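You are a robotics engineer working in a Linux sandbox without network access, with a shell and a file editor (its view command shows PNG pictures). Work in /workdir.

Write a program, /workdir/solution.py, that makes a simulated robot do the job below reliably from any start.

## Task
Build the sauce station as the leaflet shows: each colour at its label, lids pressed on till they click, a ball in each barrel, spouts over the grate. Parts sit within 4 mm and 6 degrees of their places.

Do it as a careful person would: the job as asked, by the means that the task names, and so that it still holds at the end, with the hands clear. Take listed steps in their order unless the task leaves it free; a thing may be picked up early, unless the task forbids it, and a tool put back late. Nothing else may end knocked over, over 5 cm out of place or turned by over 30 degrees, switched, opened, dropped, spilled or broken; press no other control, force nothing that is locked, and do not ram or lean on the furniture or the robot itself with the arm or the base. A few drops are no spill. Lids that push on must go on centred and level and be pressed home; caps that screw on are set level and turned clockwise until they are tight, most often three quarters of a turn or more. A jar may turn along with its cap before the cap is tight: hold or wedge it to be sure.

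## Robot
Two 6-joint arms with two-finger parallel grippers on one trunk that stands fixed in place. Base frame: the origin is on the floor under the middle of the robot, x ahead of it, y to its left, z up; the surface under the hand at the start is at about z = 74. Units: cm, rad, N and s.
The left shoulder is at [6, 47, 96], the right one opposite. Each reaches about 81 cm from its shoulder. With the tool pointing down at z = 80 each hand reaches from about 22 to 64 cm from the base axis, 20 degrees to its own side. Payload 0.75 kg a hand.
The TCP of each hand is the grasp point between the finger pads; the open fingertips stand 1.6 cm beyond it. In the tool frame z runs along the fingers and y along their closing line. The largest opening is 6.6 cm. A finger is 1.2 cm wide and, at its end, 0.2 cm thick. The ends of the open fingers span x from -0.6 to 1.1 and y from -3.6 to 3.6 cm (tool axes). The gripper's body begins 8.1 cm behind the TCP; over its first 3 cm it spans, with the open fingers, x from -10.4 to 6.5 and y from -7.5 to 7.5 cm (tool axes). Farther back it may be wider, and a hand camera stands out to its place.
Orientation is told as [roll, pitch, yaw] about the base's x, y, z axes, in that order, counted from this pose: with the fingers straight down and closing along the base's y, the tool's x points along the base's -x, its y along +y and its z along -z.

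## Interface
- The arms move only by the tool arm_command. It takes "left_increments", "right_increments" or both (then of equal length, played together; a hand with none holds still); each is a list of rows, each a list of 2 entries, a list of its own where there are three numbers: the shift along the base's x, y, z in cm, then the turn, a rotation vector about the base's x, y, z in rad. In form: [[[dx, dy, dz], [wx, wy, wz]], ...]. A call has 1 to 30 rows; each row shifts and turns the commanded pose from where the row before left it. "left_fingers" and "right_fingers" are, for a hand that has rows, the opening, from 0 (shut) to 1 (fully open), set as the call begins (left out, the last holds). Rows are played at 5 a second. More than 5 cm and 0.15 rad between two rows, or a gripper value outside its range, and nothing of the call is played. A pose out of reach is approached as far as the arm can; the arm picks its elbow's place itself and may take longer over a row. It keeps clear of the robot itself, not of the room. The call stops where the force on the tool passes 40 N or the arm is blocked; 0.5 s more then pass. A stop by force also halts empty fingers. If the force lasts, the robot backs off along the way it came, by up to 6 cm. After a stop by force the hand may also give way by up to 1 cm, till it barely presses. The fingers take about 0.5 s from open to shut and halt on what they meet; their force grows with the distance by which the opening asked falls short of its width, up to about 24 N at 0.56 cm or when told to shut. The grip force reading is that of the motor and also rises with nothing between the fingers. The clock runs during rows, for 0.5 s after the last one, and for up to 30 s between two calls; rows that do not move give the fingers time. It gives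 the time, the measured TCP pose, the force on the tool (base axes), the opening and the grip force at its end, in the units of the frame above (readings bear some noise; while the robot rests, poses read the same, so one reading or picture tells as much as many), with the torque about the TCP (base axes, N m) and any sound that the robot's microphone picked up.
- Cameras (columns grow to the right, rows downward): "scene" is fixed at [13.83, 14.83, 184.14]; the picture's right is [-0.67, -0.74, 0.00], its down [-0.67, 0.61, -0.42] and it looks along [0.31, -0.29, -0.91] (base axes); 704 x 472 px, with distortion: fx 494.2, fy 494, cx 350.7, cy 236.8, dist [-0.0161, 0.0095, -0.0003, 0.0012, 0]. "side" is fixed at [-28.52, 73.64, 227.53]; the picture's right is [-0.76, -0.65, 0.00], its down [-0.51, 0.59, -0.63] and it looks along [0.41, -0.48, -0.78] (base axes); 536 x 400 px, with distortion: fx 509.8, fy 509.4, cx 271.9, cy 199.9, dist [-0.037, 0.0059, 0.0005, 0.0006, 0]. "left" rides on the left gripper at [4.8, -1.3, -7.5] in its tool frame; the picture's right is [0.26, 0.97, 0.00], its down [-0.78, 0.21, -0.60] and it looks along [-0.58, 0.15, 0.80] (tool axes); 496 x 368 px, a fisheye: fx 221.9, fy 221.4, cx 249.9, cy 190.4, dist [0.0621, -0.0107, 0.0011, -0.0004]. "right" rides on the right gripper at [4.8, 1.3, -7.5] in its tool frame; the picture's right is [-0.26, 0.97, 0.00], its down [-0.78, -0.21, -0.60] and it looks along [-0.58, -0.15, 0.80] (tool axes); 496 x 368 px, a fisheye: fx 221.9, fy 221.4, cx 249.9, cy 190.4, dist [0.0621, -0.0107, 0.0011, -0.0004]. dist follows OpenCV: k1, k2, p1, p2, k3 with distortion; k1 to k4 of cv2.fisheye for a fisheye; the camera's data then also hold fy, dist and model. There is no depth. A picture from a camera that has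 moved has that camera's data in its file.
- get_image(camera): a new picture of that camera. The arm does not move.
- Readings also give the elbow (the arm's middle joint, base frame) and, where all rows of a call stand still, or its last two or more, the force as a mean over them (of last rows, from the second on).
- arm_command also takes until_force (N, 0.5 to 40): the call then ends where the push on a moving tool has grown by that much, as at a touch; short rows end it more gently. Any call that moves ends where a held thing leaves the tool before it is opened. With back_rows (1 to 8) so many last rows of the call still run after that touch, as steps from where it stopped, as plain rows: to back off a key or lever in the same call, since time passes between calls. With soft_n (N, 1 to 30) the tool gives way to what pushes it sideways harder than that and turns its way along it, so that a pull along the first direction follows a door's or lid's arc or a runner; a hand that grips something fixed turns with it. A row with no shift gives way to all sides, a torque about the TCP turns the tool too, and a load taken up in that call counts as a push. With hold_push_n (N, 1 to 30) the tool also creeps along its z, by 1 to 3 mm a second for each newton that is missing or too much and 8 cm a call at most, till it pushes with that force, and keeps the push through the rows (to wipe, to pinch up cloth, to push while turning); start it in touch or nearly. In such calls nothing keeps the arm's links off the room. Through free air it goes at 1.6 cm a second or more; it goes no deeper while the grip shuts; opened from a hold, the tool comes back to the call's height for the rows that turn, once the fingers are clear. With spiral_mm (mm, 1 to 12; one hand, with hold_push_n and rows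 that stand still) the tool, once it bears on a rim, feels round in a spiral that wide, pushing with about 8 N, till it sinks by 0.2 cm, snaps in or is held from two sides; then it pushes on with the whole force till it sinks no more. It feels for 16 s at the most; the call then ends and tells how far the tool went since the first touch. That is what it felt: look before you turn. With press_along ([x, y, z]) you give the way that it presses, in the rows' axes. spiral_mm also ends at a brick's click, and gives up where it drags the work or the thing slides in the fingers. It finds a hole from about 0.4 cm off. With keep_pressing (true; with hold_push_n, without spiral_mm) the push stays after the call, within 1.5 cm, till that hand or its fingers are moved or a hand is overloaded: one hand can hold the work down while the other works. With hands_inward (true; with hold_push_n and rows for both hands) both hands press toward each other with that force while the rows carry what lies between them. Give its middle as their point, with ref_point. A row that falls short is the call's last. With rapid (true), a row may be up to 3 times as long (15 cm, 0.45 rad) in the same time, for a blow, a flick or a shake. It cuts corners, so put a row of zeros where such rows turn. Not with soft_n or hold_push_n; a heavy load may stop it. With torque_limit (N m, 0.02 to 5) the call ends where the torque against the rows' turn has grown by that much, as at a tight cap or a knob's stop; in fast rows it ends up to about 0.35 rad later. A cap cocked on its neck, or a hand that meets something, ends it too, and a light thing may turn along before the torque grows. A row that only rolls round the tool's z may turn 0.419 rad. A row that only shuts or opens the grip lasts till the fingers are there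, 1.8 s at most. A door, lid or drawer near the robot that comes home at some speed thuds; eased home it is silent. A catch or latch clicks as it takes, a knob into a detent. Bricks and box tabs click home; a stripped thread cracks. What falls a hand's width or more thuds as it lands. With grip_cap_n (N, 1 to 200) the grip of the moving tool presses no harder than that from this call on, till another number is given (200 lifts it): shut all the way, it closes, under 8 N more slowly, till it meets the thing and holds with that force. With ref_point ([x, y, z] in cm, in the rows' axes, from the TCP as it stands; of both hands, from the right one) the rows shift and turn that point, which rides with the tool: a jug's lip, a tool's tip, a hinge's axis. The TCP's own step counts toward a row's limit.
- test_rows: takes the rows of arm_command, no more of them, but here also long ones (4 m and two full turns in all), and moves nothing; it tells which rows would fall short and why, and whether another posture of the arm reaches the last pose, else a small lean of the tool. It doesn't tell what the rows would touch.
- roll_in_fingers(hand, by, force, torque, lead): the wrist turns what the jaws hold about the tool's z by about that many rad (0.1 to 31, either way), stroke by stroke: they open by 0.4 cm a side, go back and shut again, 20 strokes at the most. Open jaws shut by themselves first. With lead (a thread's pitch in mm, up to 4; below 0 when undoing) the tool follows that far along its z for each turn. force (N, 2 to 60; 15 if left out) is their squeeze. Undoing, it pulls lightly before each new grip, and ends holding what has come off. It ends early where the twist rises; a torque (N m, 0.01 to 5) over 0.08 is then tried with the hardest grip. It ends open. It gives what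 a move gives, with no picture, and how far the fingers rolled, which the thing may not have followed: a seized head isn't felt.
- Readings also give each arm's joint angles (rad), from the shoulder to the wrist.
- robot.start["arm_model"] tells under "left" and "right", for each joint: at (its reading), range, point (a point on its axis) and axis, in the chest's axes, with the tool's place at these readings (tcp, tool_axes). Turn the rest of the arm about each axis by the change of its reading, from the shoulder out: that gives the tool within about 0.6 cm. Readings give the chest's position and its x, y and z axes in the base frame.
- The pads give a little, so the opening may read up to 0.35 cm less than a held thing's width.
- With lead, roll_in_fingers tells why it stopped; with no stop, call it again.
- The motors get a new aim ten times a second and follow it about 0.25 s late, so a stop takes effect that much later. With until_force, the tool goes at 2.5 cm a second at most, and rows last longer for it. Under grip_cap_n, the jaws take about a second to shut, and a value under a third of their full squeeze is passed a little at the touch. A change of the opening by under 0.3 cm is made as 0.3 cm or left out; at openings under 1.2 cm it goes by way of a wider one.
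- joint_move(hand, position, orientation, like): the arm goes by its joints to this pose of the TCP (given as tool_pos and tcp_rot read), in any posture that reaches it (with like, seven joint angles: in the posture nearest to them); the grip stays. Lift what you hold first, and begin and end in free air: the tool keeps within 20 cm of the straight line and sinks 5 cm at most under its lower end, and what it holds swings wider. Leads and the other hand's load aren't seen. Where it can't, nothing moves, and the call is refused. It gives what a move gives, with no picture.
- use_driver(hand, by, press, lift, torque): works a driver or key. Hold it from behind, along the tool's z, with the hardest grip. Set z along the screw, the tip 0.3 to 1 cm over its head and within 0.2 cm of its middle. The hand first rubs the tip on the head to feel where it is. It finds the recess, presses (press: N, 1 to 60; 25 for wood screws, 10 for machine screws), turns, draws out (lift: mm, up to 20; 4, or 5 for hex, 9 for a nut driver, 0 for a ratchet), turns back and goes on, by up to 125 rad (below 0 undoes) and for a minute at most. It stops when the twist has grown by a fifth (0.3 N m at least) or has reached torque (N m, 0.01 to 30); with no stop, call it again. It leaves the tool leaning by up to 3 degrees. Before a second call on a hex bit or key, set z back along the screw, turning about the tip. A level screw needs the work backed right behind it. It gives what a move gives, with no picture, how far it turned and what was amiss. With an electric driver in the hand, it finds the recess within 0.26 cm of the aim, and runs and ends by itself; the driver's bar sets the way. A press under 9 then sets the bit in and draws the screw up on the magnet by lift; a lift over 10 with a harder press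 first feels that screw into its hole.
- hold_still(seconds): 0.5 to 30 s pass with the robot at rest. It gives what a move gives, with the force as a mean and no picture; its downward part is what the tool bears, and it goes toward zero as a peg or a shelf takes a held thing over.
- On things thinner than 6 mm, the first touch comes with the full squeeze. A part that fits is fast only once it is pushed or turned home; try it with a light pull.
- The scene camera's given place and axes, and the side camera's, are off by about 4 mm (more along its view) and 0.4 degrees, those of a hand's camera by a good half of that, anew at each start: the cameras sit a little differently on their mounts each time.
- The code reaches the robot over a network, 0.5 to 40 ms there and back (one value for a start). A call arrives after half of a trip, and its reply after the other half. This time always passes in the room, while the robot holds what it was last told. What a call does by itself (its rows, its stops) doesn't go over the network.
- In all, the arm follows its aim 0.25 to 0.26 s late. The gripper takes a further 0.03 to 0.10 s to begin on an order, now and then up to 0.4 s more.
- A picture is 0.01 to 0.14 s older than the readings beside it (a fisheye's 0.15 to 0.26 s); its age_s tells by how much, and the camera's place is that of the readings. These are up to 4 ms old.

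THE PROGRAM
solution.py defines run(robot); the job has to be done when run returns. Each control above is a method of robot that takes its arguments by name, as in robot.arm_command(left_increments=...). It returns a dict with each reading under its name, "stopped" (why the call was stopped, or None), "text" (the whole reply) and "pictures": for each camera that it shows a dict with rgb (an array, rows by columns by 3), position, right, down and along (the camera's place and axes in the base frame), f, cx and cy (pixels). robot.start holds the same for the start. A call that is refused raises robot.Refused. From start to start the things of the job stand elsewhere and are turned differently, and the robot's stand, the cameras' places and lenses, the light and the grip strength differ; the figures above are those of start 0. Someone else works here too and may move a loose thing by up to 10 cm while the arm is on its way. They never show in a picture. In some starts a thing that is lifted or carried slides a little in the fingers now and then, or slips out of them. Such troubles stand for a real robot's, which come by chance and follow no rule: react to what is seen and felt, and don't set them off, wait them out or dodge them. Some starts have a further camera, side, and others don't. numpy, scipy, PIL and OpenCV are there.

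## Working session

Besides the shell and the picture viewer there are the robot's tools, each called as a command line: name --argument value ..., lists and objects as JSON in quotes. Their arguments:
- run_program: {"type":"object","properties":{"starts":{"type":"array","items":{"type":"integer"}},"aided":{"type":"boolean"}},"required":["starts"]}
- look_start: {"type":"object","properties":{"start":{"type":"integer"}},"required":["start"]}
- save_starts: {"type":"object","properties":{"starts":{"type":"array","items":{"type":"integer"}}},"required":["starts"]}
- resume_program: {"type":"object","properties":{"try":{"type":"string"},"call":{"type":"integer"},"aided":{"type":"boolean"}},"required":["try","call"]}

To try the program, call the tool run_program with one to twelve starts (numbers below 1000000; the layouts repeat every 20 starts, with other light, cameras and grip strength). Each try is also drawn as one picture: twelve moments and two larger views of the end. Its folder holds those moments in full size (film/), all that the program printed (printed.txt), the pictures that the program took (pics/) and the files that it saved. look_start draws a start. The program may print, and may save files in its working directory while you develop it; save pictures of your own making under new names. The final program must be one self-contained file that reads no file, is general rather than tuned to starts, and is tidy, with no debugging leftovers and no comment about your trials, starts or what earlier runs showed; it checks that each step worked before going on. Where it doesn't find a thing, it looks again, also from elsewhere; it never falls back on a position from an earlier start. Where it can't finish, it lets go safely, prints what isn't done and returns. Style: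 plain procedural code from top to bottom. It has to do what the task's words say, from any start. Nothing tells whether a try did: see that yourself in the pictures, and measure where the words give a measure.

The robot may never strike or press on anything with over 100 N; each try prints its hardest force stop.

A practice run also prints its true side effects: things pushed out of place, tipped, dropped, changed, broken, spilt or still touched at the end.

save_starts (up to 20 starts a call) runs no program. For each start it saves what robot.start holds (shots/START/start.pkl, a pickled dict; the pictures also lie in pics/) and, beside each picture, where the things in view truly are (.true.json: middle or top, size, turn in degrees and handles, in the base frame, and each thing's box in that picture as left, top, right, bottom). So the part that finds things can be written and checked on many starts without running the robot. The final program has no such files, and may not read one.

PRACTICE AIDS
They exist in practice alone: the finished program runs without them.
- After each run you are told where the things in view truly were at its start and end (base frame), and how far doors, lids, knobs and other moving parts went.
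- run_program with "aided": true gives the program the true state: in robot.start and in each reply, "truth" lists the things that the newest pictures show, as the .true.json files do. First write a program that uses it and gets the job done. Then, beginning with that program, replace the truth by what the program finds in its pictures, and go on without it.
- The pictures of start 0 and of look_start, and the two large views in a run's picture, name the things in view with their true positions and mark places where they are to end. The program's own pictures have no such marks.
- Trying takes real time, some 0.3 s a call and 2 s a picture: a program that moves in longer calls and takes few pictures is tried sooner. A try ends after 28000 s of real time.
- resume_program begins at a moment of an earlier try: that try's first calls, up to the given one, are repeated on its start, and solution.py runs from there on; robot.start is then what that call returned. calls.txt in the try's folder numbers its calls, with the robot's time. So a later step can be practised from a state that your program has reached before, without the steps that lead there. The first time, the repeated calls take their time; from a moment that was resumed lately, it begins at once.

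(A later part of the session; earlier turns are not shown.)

```bash
cd /workdir && ls && ls src && wc -l src/* && cat build.py && cat src/f_search.py
```

```text
build.py
dev
pics
py
runs
shots
solution.py
src
start0
tmp
a_geometry.py
b_shapes.py
c_state.py
d_vision.py
e_motion.py
f_search.py
g_plan.py
h_slide.py
i_job.py
   145 src/a_geometry.py
   147 src/b_shapes.py
   116 src/c_state.py
   307 src/d_vision.py
   153 src/e_motion.py
   450 src/f_search.py
   222 src/g_plan.py
   184 src/h_slide.py
   674 src/i_job.py
  2398 total
import sys,glob,re
# build.py [final] [extra files...]: joins src/*.py; lines that end in '#dev' are left out of the final file
final='final' in sys.argv; extra=[a for a in sys.argv[1:] if a.endswith('.py')]
t=''.join(open(f).read() for f in sorted(glob.glob('src/*.py')))
if final: t=''.join(l for l in t.splitlines(True) if not l.rstrip().endswith('#dev'))
else:
    open('dev/lib.py','w').write(t+'\ndef note(*a):\n    if VERBOSE[0]: print(*a)\nVERBOSE=[False]\n')
    t+=''.join('\n'+open(f).read() for f in extra)+open('dev/harness.py').read()
if 'lib' not in sys.argv: open('solution.py','w').write(t)
compile(t,'solution.py','exec')


# ---------------------------------------------------------------- finding things

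COLOURS = {"brown": (0.2, 0.1), "yellow": (0.13, 0.3), "red": (0.5, -0.03)}
STANDING = {"station": spread(0.4, 0, 0, 2), "jar tray": spread(0.4, 0, 0, 2), "pump tray": spread(0.4, 0, 0, 2),
            "grate": spread(0.3, 0.03, 0.1, 1.5), "jar": spread(0.3, 0.03, 0.2, 0), "lid": spread(0.3, 0.03, 0.3, 0),
            "barrel": spread(0.2, 0.03, 1.5, 0), "ball": spread(0.2, 0.05, 0, 0), "spring": spread(0.2, 0.04, 0.3, 15),
            "plunger": spread(0.2, 0.05, 2, 4)}
LEAST_MATCH = {"station": 0.4, "jar tray": 0.4, "pump tray": 0.35, "grate": 0.36, "jar": 0.42, "lid": 0.42,
               "barrel": 0.4, "ball": 0.28, "spring": 0.3, "plunger": 0.4}
# How a part that has fallen over may lie, flat or propped up: the slope of its axis and its turn about that axis.
LYING = {"jar": [(0, 0)], "barrel": [(0.063, 0), (0.42, 0)], "spring": [(0, 0), (0, np.pi)],
         "plunger": [(0.14, 0.165), (0.14, np.pi - 0.165), (0.5, 0.5), (0.5, np.pi - 0.5)]}
FURNITURE = ("station", "jar tray", "pump tray")
YAW_STEPS = {"station": np.arange(0, 360, 8), "jar tray": np.arange(-120, -59, 5), "pump tray": np.arange(-120, -59, 5),
             "grate": np.arange(0, 180, 6), "plunger": np.arange(0, 360, 15), "spring": np.arange(0, 360, 90)}


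def distance_to(kind, points):
    """How far points, given in a shape's frame, lie outside its solids."""
    distance = np.full(points.shape[:-1], 99.0)
    for low, high in SHAPES[kind]["boxes"]:
        out = np.maximum(low - points, points - high)
        distance = np.minimum(distance, np.linalg.norm(np.maximum(out, 0), axis=-1) + np.minimum(out.max(-1), 0))
    for x, y, r, low, high in SHAPES[kind]["cylinders"]:
        wide = np.hypot(points[..., 0] - x, points[..., 1] - y) - r
        tall = np.maximum(low - points[..., 2], points[..., 2] - high)
        outside = np.hypot(np.maximum(wide, 0), np.maximum(tall, 0))
        distance = np.minimum(distance, outside + np.minimum(np.maximum(wide, tall), 0))
    return distance


def middle_of(kind):
    return SHAPES[kind]["edges"][:, :3].mean(0)


def lies(frame):
    return lean_of(frame) > 0.8


def resting_spread(kind, frame):
    """How well the pose of a thing that has just been found is known; of a lying part the x axis is about upright."""
    return spread(0.4, 0.5, 5, 10 * (kind in YAW_STEPS)) * (0.2, 1, 1, 1, 0.4, 1) if lies(frame) else STANDING[kind]


def lying_poses(kind):
    """The poses of a part on its side, with its middle over the origin."""
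    edges, poses = SHAPES[kind]["edges"], []
    for azimuth, (slope, roll) in product(AROUND, LYING.get(kind, [])):
        turn = spin(2, azimuth) @ spin(1, np.pi / 2 - slope) @ spin(2, roll)
        poses.append(pose((*-turn[:2] @ middle_of(kind), (edges[:, 6] - edges[:, :3] @ turn[2]).max()), turn))
    return poses


def ground(places):
    """The height of the table, tray or station under each place."""
    heights = np.zeros(len(places))
    for name, low, high, height in (
            ("jar tray", (-JAR_TRAY_X, JAR_TRAY_NEAR), (JAR_TRAY_X, JAR_TRAY_FAR), TRAY_FLOOR),
            ("pump tray", (PUMP_TRAY_LEFT, PUMP_TRAY_NEAR), (PUMP_TRAY_RIGHT, PUMP_TRAY_FAR), TRAY_FLOOR),
            ("station", (-APRON_X, APRON_FRONT), (APRON_X, BLOCK_FRONT), APRON_TOP),
            ("station", (-BLOCK_X, BLOCK_FRONT), (BLOCK_X, BLOCK_BACK), BLOCK_TOP)):
        local = apply(inverse(where(name)), np.c_[places[:, :2], heights])[:, :2]
        heights[((local > low) & (local < high)).all(1)] = height
    return heights + where("table")[2, 3]


def resting_poses(name, centre, reach, step, fallen):
    """Poses in which a thing may stand round a place, or lie if it has fallen, clear of the other things."""
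    kind = NODES[name]["kind"]
    grid = np.dstack(np.meshgrid(*[np.arange(-reach, reach + step, step)] * 2)).reshape(-1, 2)
    places = grid[np.linalg.norm(grid, axis=1) <= reach] + centre[:2]
    part = kind in GRIPS
    places = np.c_[places, ground(places) if part else np.full(len(places), where("table")[2, 3])]
    if name not in TAKEN_FROM:
        places = places[places[:, 2] < where("table")[2, 3] + RIM_TOP]
    for other in things() if part else ():
        if other != name and NODES[other]["kind"] in GRIPS and NODES[other]["sure"]:
            middles = apply(inverse(where(other)), places + (0, 0, middle_of(kind)[2]))
            places = places[distance_to(NODES[other]["kind"], middles) > 0.5]
    poses = [flat_pose(0, 0, 0, yaw) for yaw in np.radians(YAW_STEPS.get(kind, [0]))] + (lying_poses(kind) if fallen else [])
    frames = np.repeat(poses, len(places), 0)
    frames[:, :3, 3] += np.tile(places, (len(poses), 1))
    return frames


def new_edges(view, name):
    """The fixed camera's view with only the edges that are new since this step began, or lie where a grip was tried."""
    change, slope = (np.hypot(*np.linalg.norm(np.gradient(image, axis=(0, 1)), axis=3))
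                     for image in (view["image"] - EARLIER["image"], view["image"]))
    kept = view["usable"] * ((change > 0.6 * slope) & (change > 3 * np.median(change)))
    for frame in TRIED:
        local = inverse(where(view["camera"])) @ frame
        pixels = project(view, apply(local, outline(NODES[name]["kind"], inverse(local)[:3, 3])[0]))
        cv2.polylines(kept, pixels.astype(np.int32)[:, None], True, 1, 5)
    return unexplained(dict(view, kept=kept), name)


def rate_poses(view, name, frames, blur):
    """For many poses of a thing in the base frame: how much of its edges the picture shows."""
    camera = where(view["camera"])
    eyes = np.einsum("nji,nj->ni", frames[:, :3, :3], camera[:3, 3] - frames[:, :3, 3])
    _, sides = np.unique(np.round(unit(eyes) * 5) @ (1, 20, 400), return_inverse=True)
    scores = np.zeros(len(frames))
    for side in range(sides.max() + 1):
        eye = eyes[sides == side].mean(0)
        points, tangents, _ = own_outline(name, eye)
        if NODES[name]["kind"] == "barrel":
            # Seen from the side its rims crowd together, and count for less.
            share = np.clip(1.8 * abs(unit(eye - (0, 0, FLANGE_LOW))[2]), 0.3, 1)
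            tangents = tangents * np.where(tangents[:, 2:] != 0, 1, share)
        skip, local = 1 + len(points) // 90, inverse(camera) @ frames[sides == side]
        scores[sides == side] = rate(layer(view, name), points[::skip], tangents[::skip] * skip, local, blur)
    return np.where((frames[:, :3, 3] - camera[:3, 3]) @ camera[:3, 2] < 3, -1, scores)


def second_opinion(view, name, frames):
    """What the fixed camera's new edges add to a hand camera's match of a dropped part in these poses."""
    if name not in CHANGES or view["camera"] == "scene camera":
        return np.zeros(len(frames))
    return rate_poses(CHANGES[name], name, frames, 2.5) - 0.15


def discount(frames):
    """What counts against poses that are propped up, or in which a grip has already been tried."""
    tries = sum((np.linalg.norm(frames[..., :3, 3] - tried[:3, 3], axis=-1) < 2) & (frames[..., :3, 2] @ tried[:3, 2] > 0.9)
                for tried in TRIED)
    return 0.08 * (tries + (abs(frames[..., 2, 2] - 0.5) < 0.22))


def scan(view, name, frames, blur, count):
    """The most promising of many poses, at least a little apart."""
    scores, best = rate_poses(view, name, frames, blur) + second_opinion(view, name, frames) - discount(frames), []
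    while len(best) < count and scores.max() > 0.05:
        best.append(frames[scores.argmax()])
        scores[(np.linalg.norm(frames[:, :3, 3] - best[-1][:3, 3], axis=1) < 1.3)
               & (np.einsum("nij,ij->n", frames[:, :3, :3], best[-1][:3, :3]) > 2.7)] = -1
    return best


def match(view, name, share=0.3):
    """How well the picture shows a thing where it is believed to be; None if less than this share of it could show."""
    edges = visible_edges(view, [name]).get(name)
    frame = relative(view, name)[0]
    if edges is None or len(edges[0]) < share * min(200, len(own_outline(name, inverse(frame)[:3, 3])[0])):
        return None
    return float(rate(layer(view, name), *edges[:2], frame[None], 1.3)[0] + second_opinion(view, name, where(name)[None])[0])


def slotted(view):
    """Whether the grate's slots show; its outline alone is much like that of the empty recess."""
    along = np.arange(-11.5, 11.5, 0.1)
    points = apply(where("grate"), np.c_[along, 0 * along, np.full(len(along), PLATE_TOP)])
    seen = in_sight(view, points, np.full(len(points), "grate"))
    if seen.sum() < 60:
        return False
    grey = sample(view["image"], project(view, apply(inverse(where(view["camera"])), points[seen]))[None])[0].mean(1)
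    waves = np.convolve(np.diff(grey) * np.exp(2j * np.pi * along[seen][1:]), np.ones(30) / 30, "valid")
    note("slots", np.median(abs(waves)))  #dev
    return np.median(abs(waves)) > 1.5


def slot_shift(view):
    """How far along its length the grate is from where it is believed to be; None unless its slots show from near.

    The slots' phase gives the fraction of a pitch, and the ends of their row give the whole pitches."""
    along = np.arange(-22, 22, 0.1)
    lanes = [np.c_[SLOT_PITCH * along, 0 * along, 0 * along] + (0, y, PLATE_TOP) for y in (-1.9, 1.9, -1, -0.5, 0, 0.5, 1)]
    points = apply(where("grate"), lanes)
    pixels = project(view, apply(inverse(where(view["camera"])), points))
    scale = abs((np.gradient(pixels[4], along, axis=0) * unit(pixels[1] - pixels[0])[:, ::-1]) @ (1, -1))
    seen = in_sight(view, np.vstack(points[:2]), np.full(2 * len(along), "grate")).reshape(2, -1).all(0) & (scale > 4)
    seen, grey = np.convolve(seen, np.ones(11), "same") > 10, np.log(sample(view["image"], pixels).mean(2) + 1)
    ripple, *beside = (np.convolve(np.gradient(lane) * np.exp(2j * np.pi * along), np.ones(10), "same")
                       for lane in (grey[2:].mean(0), grey[0], grey[1]))
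    depth = abs(ripple) - np.abs(beside).max(0)
    clear = seen & (scale > 12) & (depth > 0.3)
    if clear.sum() < 40:
        return None
    shifts = np.angle((np.exp(1j * np.angle(ripple)) * scale ** 2)[clear].sum() / 1j) / (2 * np.pi) + np.arange(-10, 11)
    votes = seen * (np.clip(6 * depth / np.median(depth[clear]), 0, 2) - 1)
    scores = np.interp(shifts[:, None] + np.arange(-11, 12), along, votes).sum(1)
    return SLOT_PITCH * shifts[(scores - np.interp(abs(shifts), (0, 1, 10), (0, 0.5, 2))).argmax()]


def follow_slots(view):
    """Puts the grate where its slots say, as its outline fits almost as well when it is slid along itself."""
    for _ in range(3):
        shift = slot_shift(view) if "grate" in things() and ("grate", 1) not in BUILT else None
        if shift is None:
            return
        note("slot shift", view["camera"], shift)  #dev
        NODES["grate"]["pose"] = NODES["grate"]["pose"] @ pose((shift, 0, 0))
        if abs(shift) < 0.3:
            return
        loosen("grate", spread(0.1, 0.05, 0.5, 0.5) * min(abs(shift), 3) * (0, 1, 1, 1, 1, 1))
        view["report"].update(observe(view, ["grate"]))


def pale_disc(view, name):
    """Whether a loose ball's place shows a pale spot whose hue differs from all round it."""
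    middle, hues = apply(relative(view, name)[0], (0, 0, BALL_R)), layer(view, name)["image"]
    rim = ring(view["f"] * BALL_R / np.linalg.norm(middle), 0, 16)[None, :, :2]
    inside, outside = (project(view, middle) + share * rim for share in (0.55, 1.6))
    own = sample(hues, inside)[0].mean(0)
    return (np.percentile(np.linalg.norm(sample(hues, outside)[0] - own, axis=1), 25) > 14 and np.linalg.norm(own) < 110
            and sample(view["image"], inside).mean() > max(100, 0.88 * np.median(sample(view["image"], outside).mean(2))))


def flanged(view, name):
    """Whether a lying barrel has its flange at the end where it is believed to be; only a near picture can deny it."""
    frame = relative(view, name)[0]
    points, tangents, _ = own_outline(name, inverse(frame)[:3, 3])
    rim, shifts = np.hypot(*points[:, :2].T) > FLANGE_R - 0.1, product((-0.3, 0, 0.3), (-0.3, 0, 0.3), np.arange(-1, 1.01, 0.1))
    score = rate(view, points[rim], tangents[rim], np.array([frame @ pose(shift) for shift in shifts]), 1.3).max()
    if np.linalg.norm(apply(frame, (0, 0, FLANGE_LOW))) < 19: note("flange", np.linalg.norm(apply(frame, (0, 0, FLANGE_LOW))), score)  #dev
    return np.linalg.norm(apply(frame, (0, 0, FLANGE_LOW))) > 19 or score > 0.25


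def genuine(view, name):
    """A further test for the parts that their outline alone does not give away."""
    kind = NODES[name]["kind"]
    if kind == "barrel" and lies(where(name)):
        return flanged(view, name)
    return slotted(view) if kind == "grate" else pale_disc(view, name) if kind == "ball" else True


def shows(view, name, margin=0.0):
    return (match(view, name) or 0) > LEAST_MATCH[NODES[name]["kind"]] + margin and genuine(view, name)


def swing(name, degrees):
    """Allows for a turn of a held part about the place where it is held."""
    node = NODES[name]
    turns = np.eye(3)[:3 if node["kind"] in YAW_STEPS else 0 if node["kind"] == "ball" else 2]
    steps = np.c_[np.cross((0, 0, grip_of(name)[0]), turns), turns] * np.radians(degrees)
    FILTER["cov"][node["at"], node["at"]] += steps.T @ steps


def slip(name, share):
    """Allows that a held part has slid between the fingers and turned about their closing line."""
    node = NODES[name]
    across, closing, along = node["pose"][:3, :3]
    steps = share * np.array([np.r_[0.4 * across, 0, 0, 0], np.r_[0.5 * along, 0, 0, 0],
                              0.14 * np.r_[np.cross((0, 0, grip_of(name)[0]), closing), closing]])
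    FILTER["cov"][node["at"], node["at"]] += steps.T @ steps


def unsettle(name, share=1.0):
    """Allows that a thing has been pushed."""
    if name in FURNITURE:
        loosen(name, share * spread(1.0, 0, 0, 4))
    elif NODES[name]["parent"] in HANDS:
        loosen(name, share * spread(0.1, 0.1, 0, 7 * (NODES[name]["kind"] in YAW_STEPS)))
        swing(name, share * 2)
        slip(name, share)
    else:
        loosen(name, share * spread(0.35, 0.45, 0, 0))
        swing(name, share * 7)


def turn_to_fit(view, name):
    """Tries every turn of a standing spring or plunger about its own axis; a spout has to be of its head's colour."""
    kind, edges = NODES[name]["kind"], visible_edges(view, [name]).get(name)
    keep = edges and edges[2] >= (6 if kind == "plunger" else 0)
    if edges is None or keep.sum() < 20:
        return False
    turns = np.array([flat_pose(0, 0, 0, yaw) for yaw in np.radians(np.arange(0, 360, 3))])
    frames = relative(view, name)[0] @ turns
    scores = rate(view, edges[0][keep], edges[1][keep], frames, 1.5)
    needed = max(scores[[-1, 0, 1]].max() + 0.15, 0.35)
    if kind == "plunger" and name in HUES:
        spout = np.linspace((0, -2.5, SPOUT_Z), (0, -SPOUT_BEND, BEND_Z), 9)
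        seen = chroma(sample(view["rgb"], project(view, np.array([apply(frame, spout) for frame in frames]))))
        off = np.median(np.linalg.norm(seen - np.median(HUES[name], 0), axis=2), axis=1)
        scores *= off < min(off[0] + 0.03, 0.1)
    if scores.max() < needed:
        return False
    note("turned", name, scores.argmax() * 3, needed, scores.max())  #dev
    put(name, NODES[name]["parent"], NODES[name]["pose"] @ turns[scores.argmax()], resting_spread(kind, where(name)))
    return True


def photograph(robot, camera):
    return prepare(robot.get_image(camera=camera)["pictures"][camera], camera)


def look(robot, camera):
    """Takes a picture and fits it; a tray, the station or a held part that does not fit is sought more widely."""
    view = photograph(robot, camera)
    for name in FURNITURE:
        unsettle(name, 0.02)
    before, view["report"] = snapshot(), observe(view)
    eye = where(view["camera"])[:3, 3]
    near = [name for name in FURNITURE if np.linalg.norm(apply(where(name), middle_of(name)) - eye) < 36]
    near += [name for name in in_hand() if NODES[name]["kind"] != "ball" and (
        NODES[name]["parent"] == camera or NODES[name]["kind"] != "spring" and np.linalg.norm(where(name)[:3, 3] - eye) < 30)]
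    scores = {name: match(view, name) for name in near}
    astray = [name for name, score in scores.items() if score is not None and score < LEAST_MATCH[NODES[name]["kind"]]]
    if astray:
        plain = snapshot()
        restore(before)
        for name in astray:
            unsettle(name)
        report = observe(view)
        gain = sum((match(view, name) or 0) - score for name, score in scores.items() if score is not None)
        note("astray", camera, {name: round(scores[name], 2) for name in astray}, gain)  #dev
        if gain > 0.12 and any(shows(view, name) for name in astray):
            view["report"] = report
        else:
            restore(plain)
    follow_slots(view)
    note_hues(view)
    return view


def unexplained(view, name):
    """The view without the edges that the other things account for."""
    kept = view["kept"].copy()
    known = [other for other in things() if other != name and (NODES[other]["sure"] or other in FURNITURE)]
    for other, (points, tangents, _) in visible_edges(view, known).items():
        ends = [project(view, apply(relative(view, other)[0], points + side * tangents)) for side in (-0.5, 0.5)]
        cv2.polylines(kept, np.stack(ends, 1).round().astype(np.int32), False, 0, 2)
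    return with_edges(dict(view, kept=kept), view["image"])


def has_room(name):
    """Whether a thing keeps out of its fellows and of the parts whose places are sure, and a spring out of the sockets."""
    kind = NODES[name]["kind"]
    solids = SHAPES[kind]["cylinders"].reshape(-1, 5) if name not in FURNITURE else np.zeros((0, 5))
    core = apply(where(name), np.c_[solids[:, :2], solids[:, 3:].mean(1)])
    others = [other for other in things()
              if other != name and NODES[other]["kind"] in GRIPS and (NODES[other]["sure"] or NODES[other]["kind"] == kind)]
    return all((distance_to(NODES[other]["kind"], apply(inverse(where(other)), core)) > 0.5 * solids[:, 2]).all()
               for other in others + ["pump tray"] * (kind == "spring"))


def search(view, name, centre, reach, needed, fallen=False):
    """Looks for a thing round a place, and moves it there in the filter if it is found."""
    node, kind = NODES[name], NODES[name]["kind"]
    before = dict(node)
    view = unexplained(view, name) if kind in LYING else view
    scale = view["f"] / np.linalg.norm(where(view["camera"])[:3, 3] - centre)
    step = max(0.25, 1.5 / scale) if kind == "ball" else max(0.45, 4.0 / scale) * (1 if kind in GRIPS else 1.5)
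    frames = resting_poses(name, centre, reach, step, fallen)
    blur = 1.3 if kind == "ball" and scale < 12 else 2.5 if step * scale < 6 else 4
    results = [(match(view, name) or 0, where(name))] if node["sure"] and fallen else []
    node.update(parent=None, lost=False)
    for frame in scan(view, name, frames, blur, 24 if fallen else 10):
        node["pose"] = frame
        sigma = resting_spread(kind, frame) * [step / 0.5, step / 0.5, 1, 1, 1, 2]
        for blurs in ((min(blur, 2.5), min(blur, 2.5), 1.5), (1.5, 1.3)):
            edges = visible_edges(view, [name]).get(name)
            if edges:
                change = best_step(layer(view, name), *edges[:2], relative(view, name)[0], np.diag(sigma ** 2), blurs)
                node["pose"] = node["pose"] @ nudges(change[None])[0]
            sigma = sigma / 2
        results.append(((match(view, name, 0.55) or 0) * genuine(view, name) * has_room(name), node["pose"]))
    node.update(before)
    toll = 0.02 if kind in GRIPS and not fallen else 0.005
    score, frame = max(results, default=(0, None), key=lambda result: (
        result[0] > needed, result[0] - discount(result[1]) - toll * np.linalg.norm(result[1][:3, 3] - centre)))
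    note("search", name, view["camera"], np.array(sorted([r[0] for r in results])[::-1][:4]), None if frame is None else frame[:3, 3])  #dev
    if score > needed:
        if kind == "grate" and frame[:3, 0] @ where(name)[:3, 0] < 0:
            frame = frame @ flat_pose(0, 0, 0, np.pi)
        if name in HUES and name not in TAKEN_FROM:
            # This may be another part of the kind, so new samples of its colour have to outvote the old ones.
            HUES[name] = [np.median(HUES[name], 0)]
        put(name, "table", inverse(where("table")) @ frame, resting_spread(kind, frame))
        node["sure"] = True
    return score > needed


def is_loose(name):
    """Whether a thing is a part that is neither held nor built in."""
    return NODES[name]["kind"] in GRIPS and not any(rides_on(name, carrier) for carrier in HANDS + ("station",))


def review(view):
    """Checks the loose parts that a near picture should show, and looks round for those of which it shows nothing."""
    eye, missing, changed = where(view["camera"])[:3, 3], [], []
    for name in filter(is_loose, things()):
        if np.linalg.norm(where(name)[:3, 3] - eye) < 45 and match(view, name) is not None:
            if NODES[name]["kind"] in ("spring", "plunger") and turn_to_fit(view, name):
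                changed.append(name)
            if shows(view, name):
                NODES[name]["sure"] = True
            elif (match(view, name) or 0) < (0.17 if NODES[name]["sure"] else 0.3):
                note("missing", name, match(view, name))  #dev
                NODES[name]["sure"] = False
                missing.append(name)
    changed += [name for name in missing if search(view, name, where(name)[:3, 3], 12, LEAST_MATCH[NODES[name]["kind"]] + 0.1)]
    if changed:
        view["report"].update(observe(view, sorted(set(changed))))
        note_hues(view)


def chroma(rgb):
    """Redness and yellowness."""
    return -np.diff(rgb.astype(float)) / (rgb.sum(-1, keepdims=True) + 15)


def hue(view, name, points):
    """The chroma of those points of a thing that show; None if too few do."""
    points = apply(where(name), points)
    points = points[in_sight(view, points, np.full(len(points), name))]
    if len(points) < 5:
        return None
    return chroma(np.median(sample(view["rgb"], project(view, apply(inverse(where(view["camera"])), points))[None])[0], 0))


def note_hues(view):
    """Collects the colours of the jars, lids, plungers and labels that the picture shows."""
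    for name, (found, _) in view["report"].items():
        kind, eye = NODES[name]["kind"], inverse(relative(view, name)[0])[:3, 3]
        spots = {}
        if kind == "jar":
            spots[name] = [(*(JAR_R * spin(2, angle) @ unit(eye * (1, 1, 0)))[:2], z)
                           for angle in (-0.6, 0, 0.6) for z in (7, 7.7, 8.4, 9.1)]
        elif kind in ("lid", "plunger"):
            spots[name] = ring(2.05, LID_TOP, 16)[:, :3] if kind == "lid" else ring(0.9, HEAD_TOP, 12)[:, :3]
        elif kind == "station" and unit(eye)[1] < -0.25:
            spots = {f"label {i}": [((i - 1) * HOLE_PITCH + x, BLOCK_FRONT, z)
                                    for x in np.linspace(-2.6, 2.6, 6) for z in (4.1, 5.4)] for i in range(3)}
        for key, points in spots.items():
            seen = hue(view, name, points) if found > 0.55 and name not in TAKEN_FROM else None
            if seen is not None:
                HUES.setdefault(key, []).append(seen)


def by_colour(kind):
    """Which of three things has which colour, with allowance for the cameras' cast."""
    def misfit(names):
        off = np.array([np.median(HUES[name], 0) - usual for name, usual in zip(names, COLOURS.values()) if name in HUES])
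        return ((off - 0.7 * off.mean(0)) ** 2).sum() if len(off) else 0
    return dict(zip(COLOURS, min(permutations(f"{kind} {i}" for i in range(3)), key=misfit)))


def lay_out_kit():
    """The first guess for each part is the place that its tray has for it."""
    for i, side in enumerate((-1, 0, 1)):
        for kind, tray, x, y, lift in (
                ("ball", "jar tray", side * SEAT_PITCH, 0, 0.07), ("lid", "jar tray", side * 8.7, 8.8, 0),
                ("jar", "jar tray", side * 8.7, 19, 0), ("spring", "pump tray", 0.3 + side * 6.4, -7.5, 0),
                ("barrel", "pump tray", side * SOCKET_PITCH, 0, 0),
                ("plunger", "pump tray", side * SOCKET_PITCH, ROD_SOCKET_Y, 0)):
            put(f"{kind} {i}", tray, flat_pose(x, y, TRAY_FLOOR + lift), STANDING[kind], kind)
    put("grate", "pump tray", flat_pose(GRATE_PLACE, 3, TRAY_FLOOR, np.pi / 2), STANDING["grate"], "grate")
```

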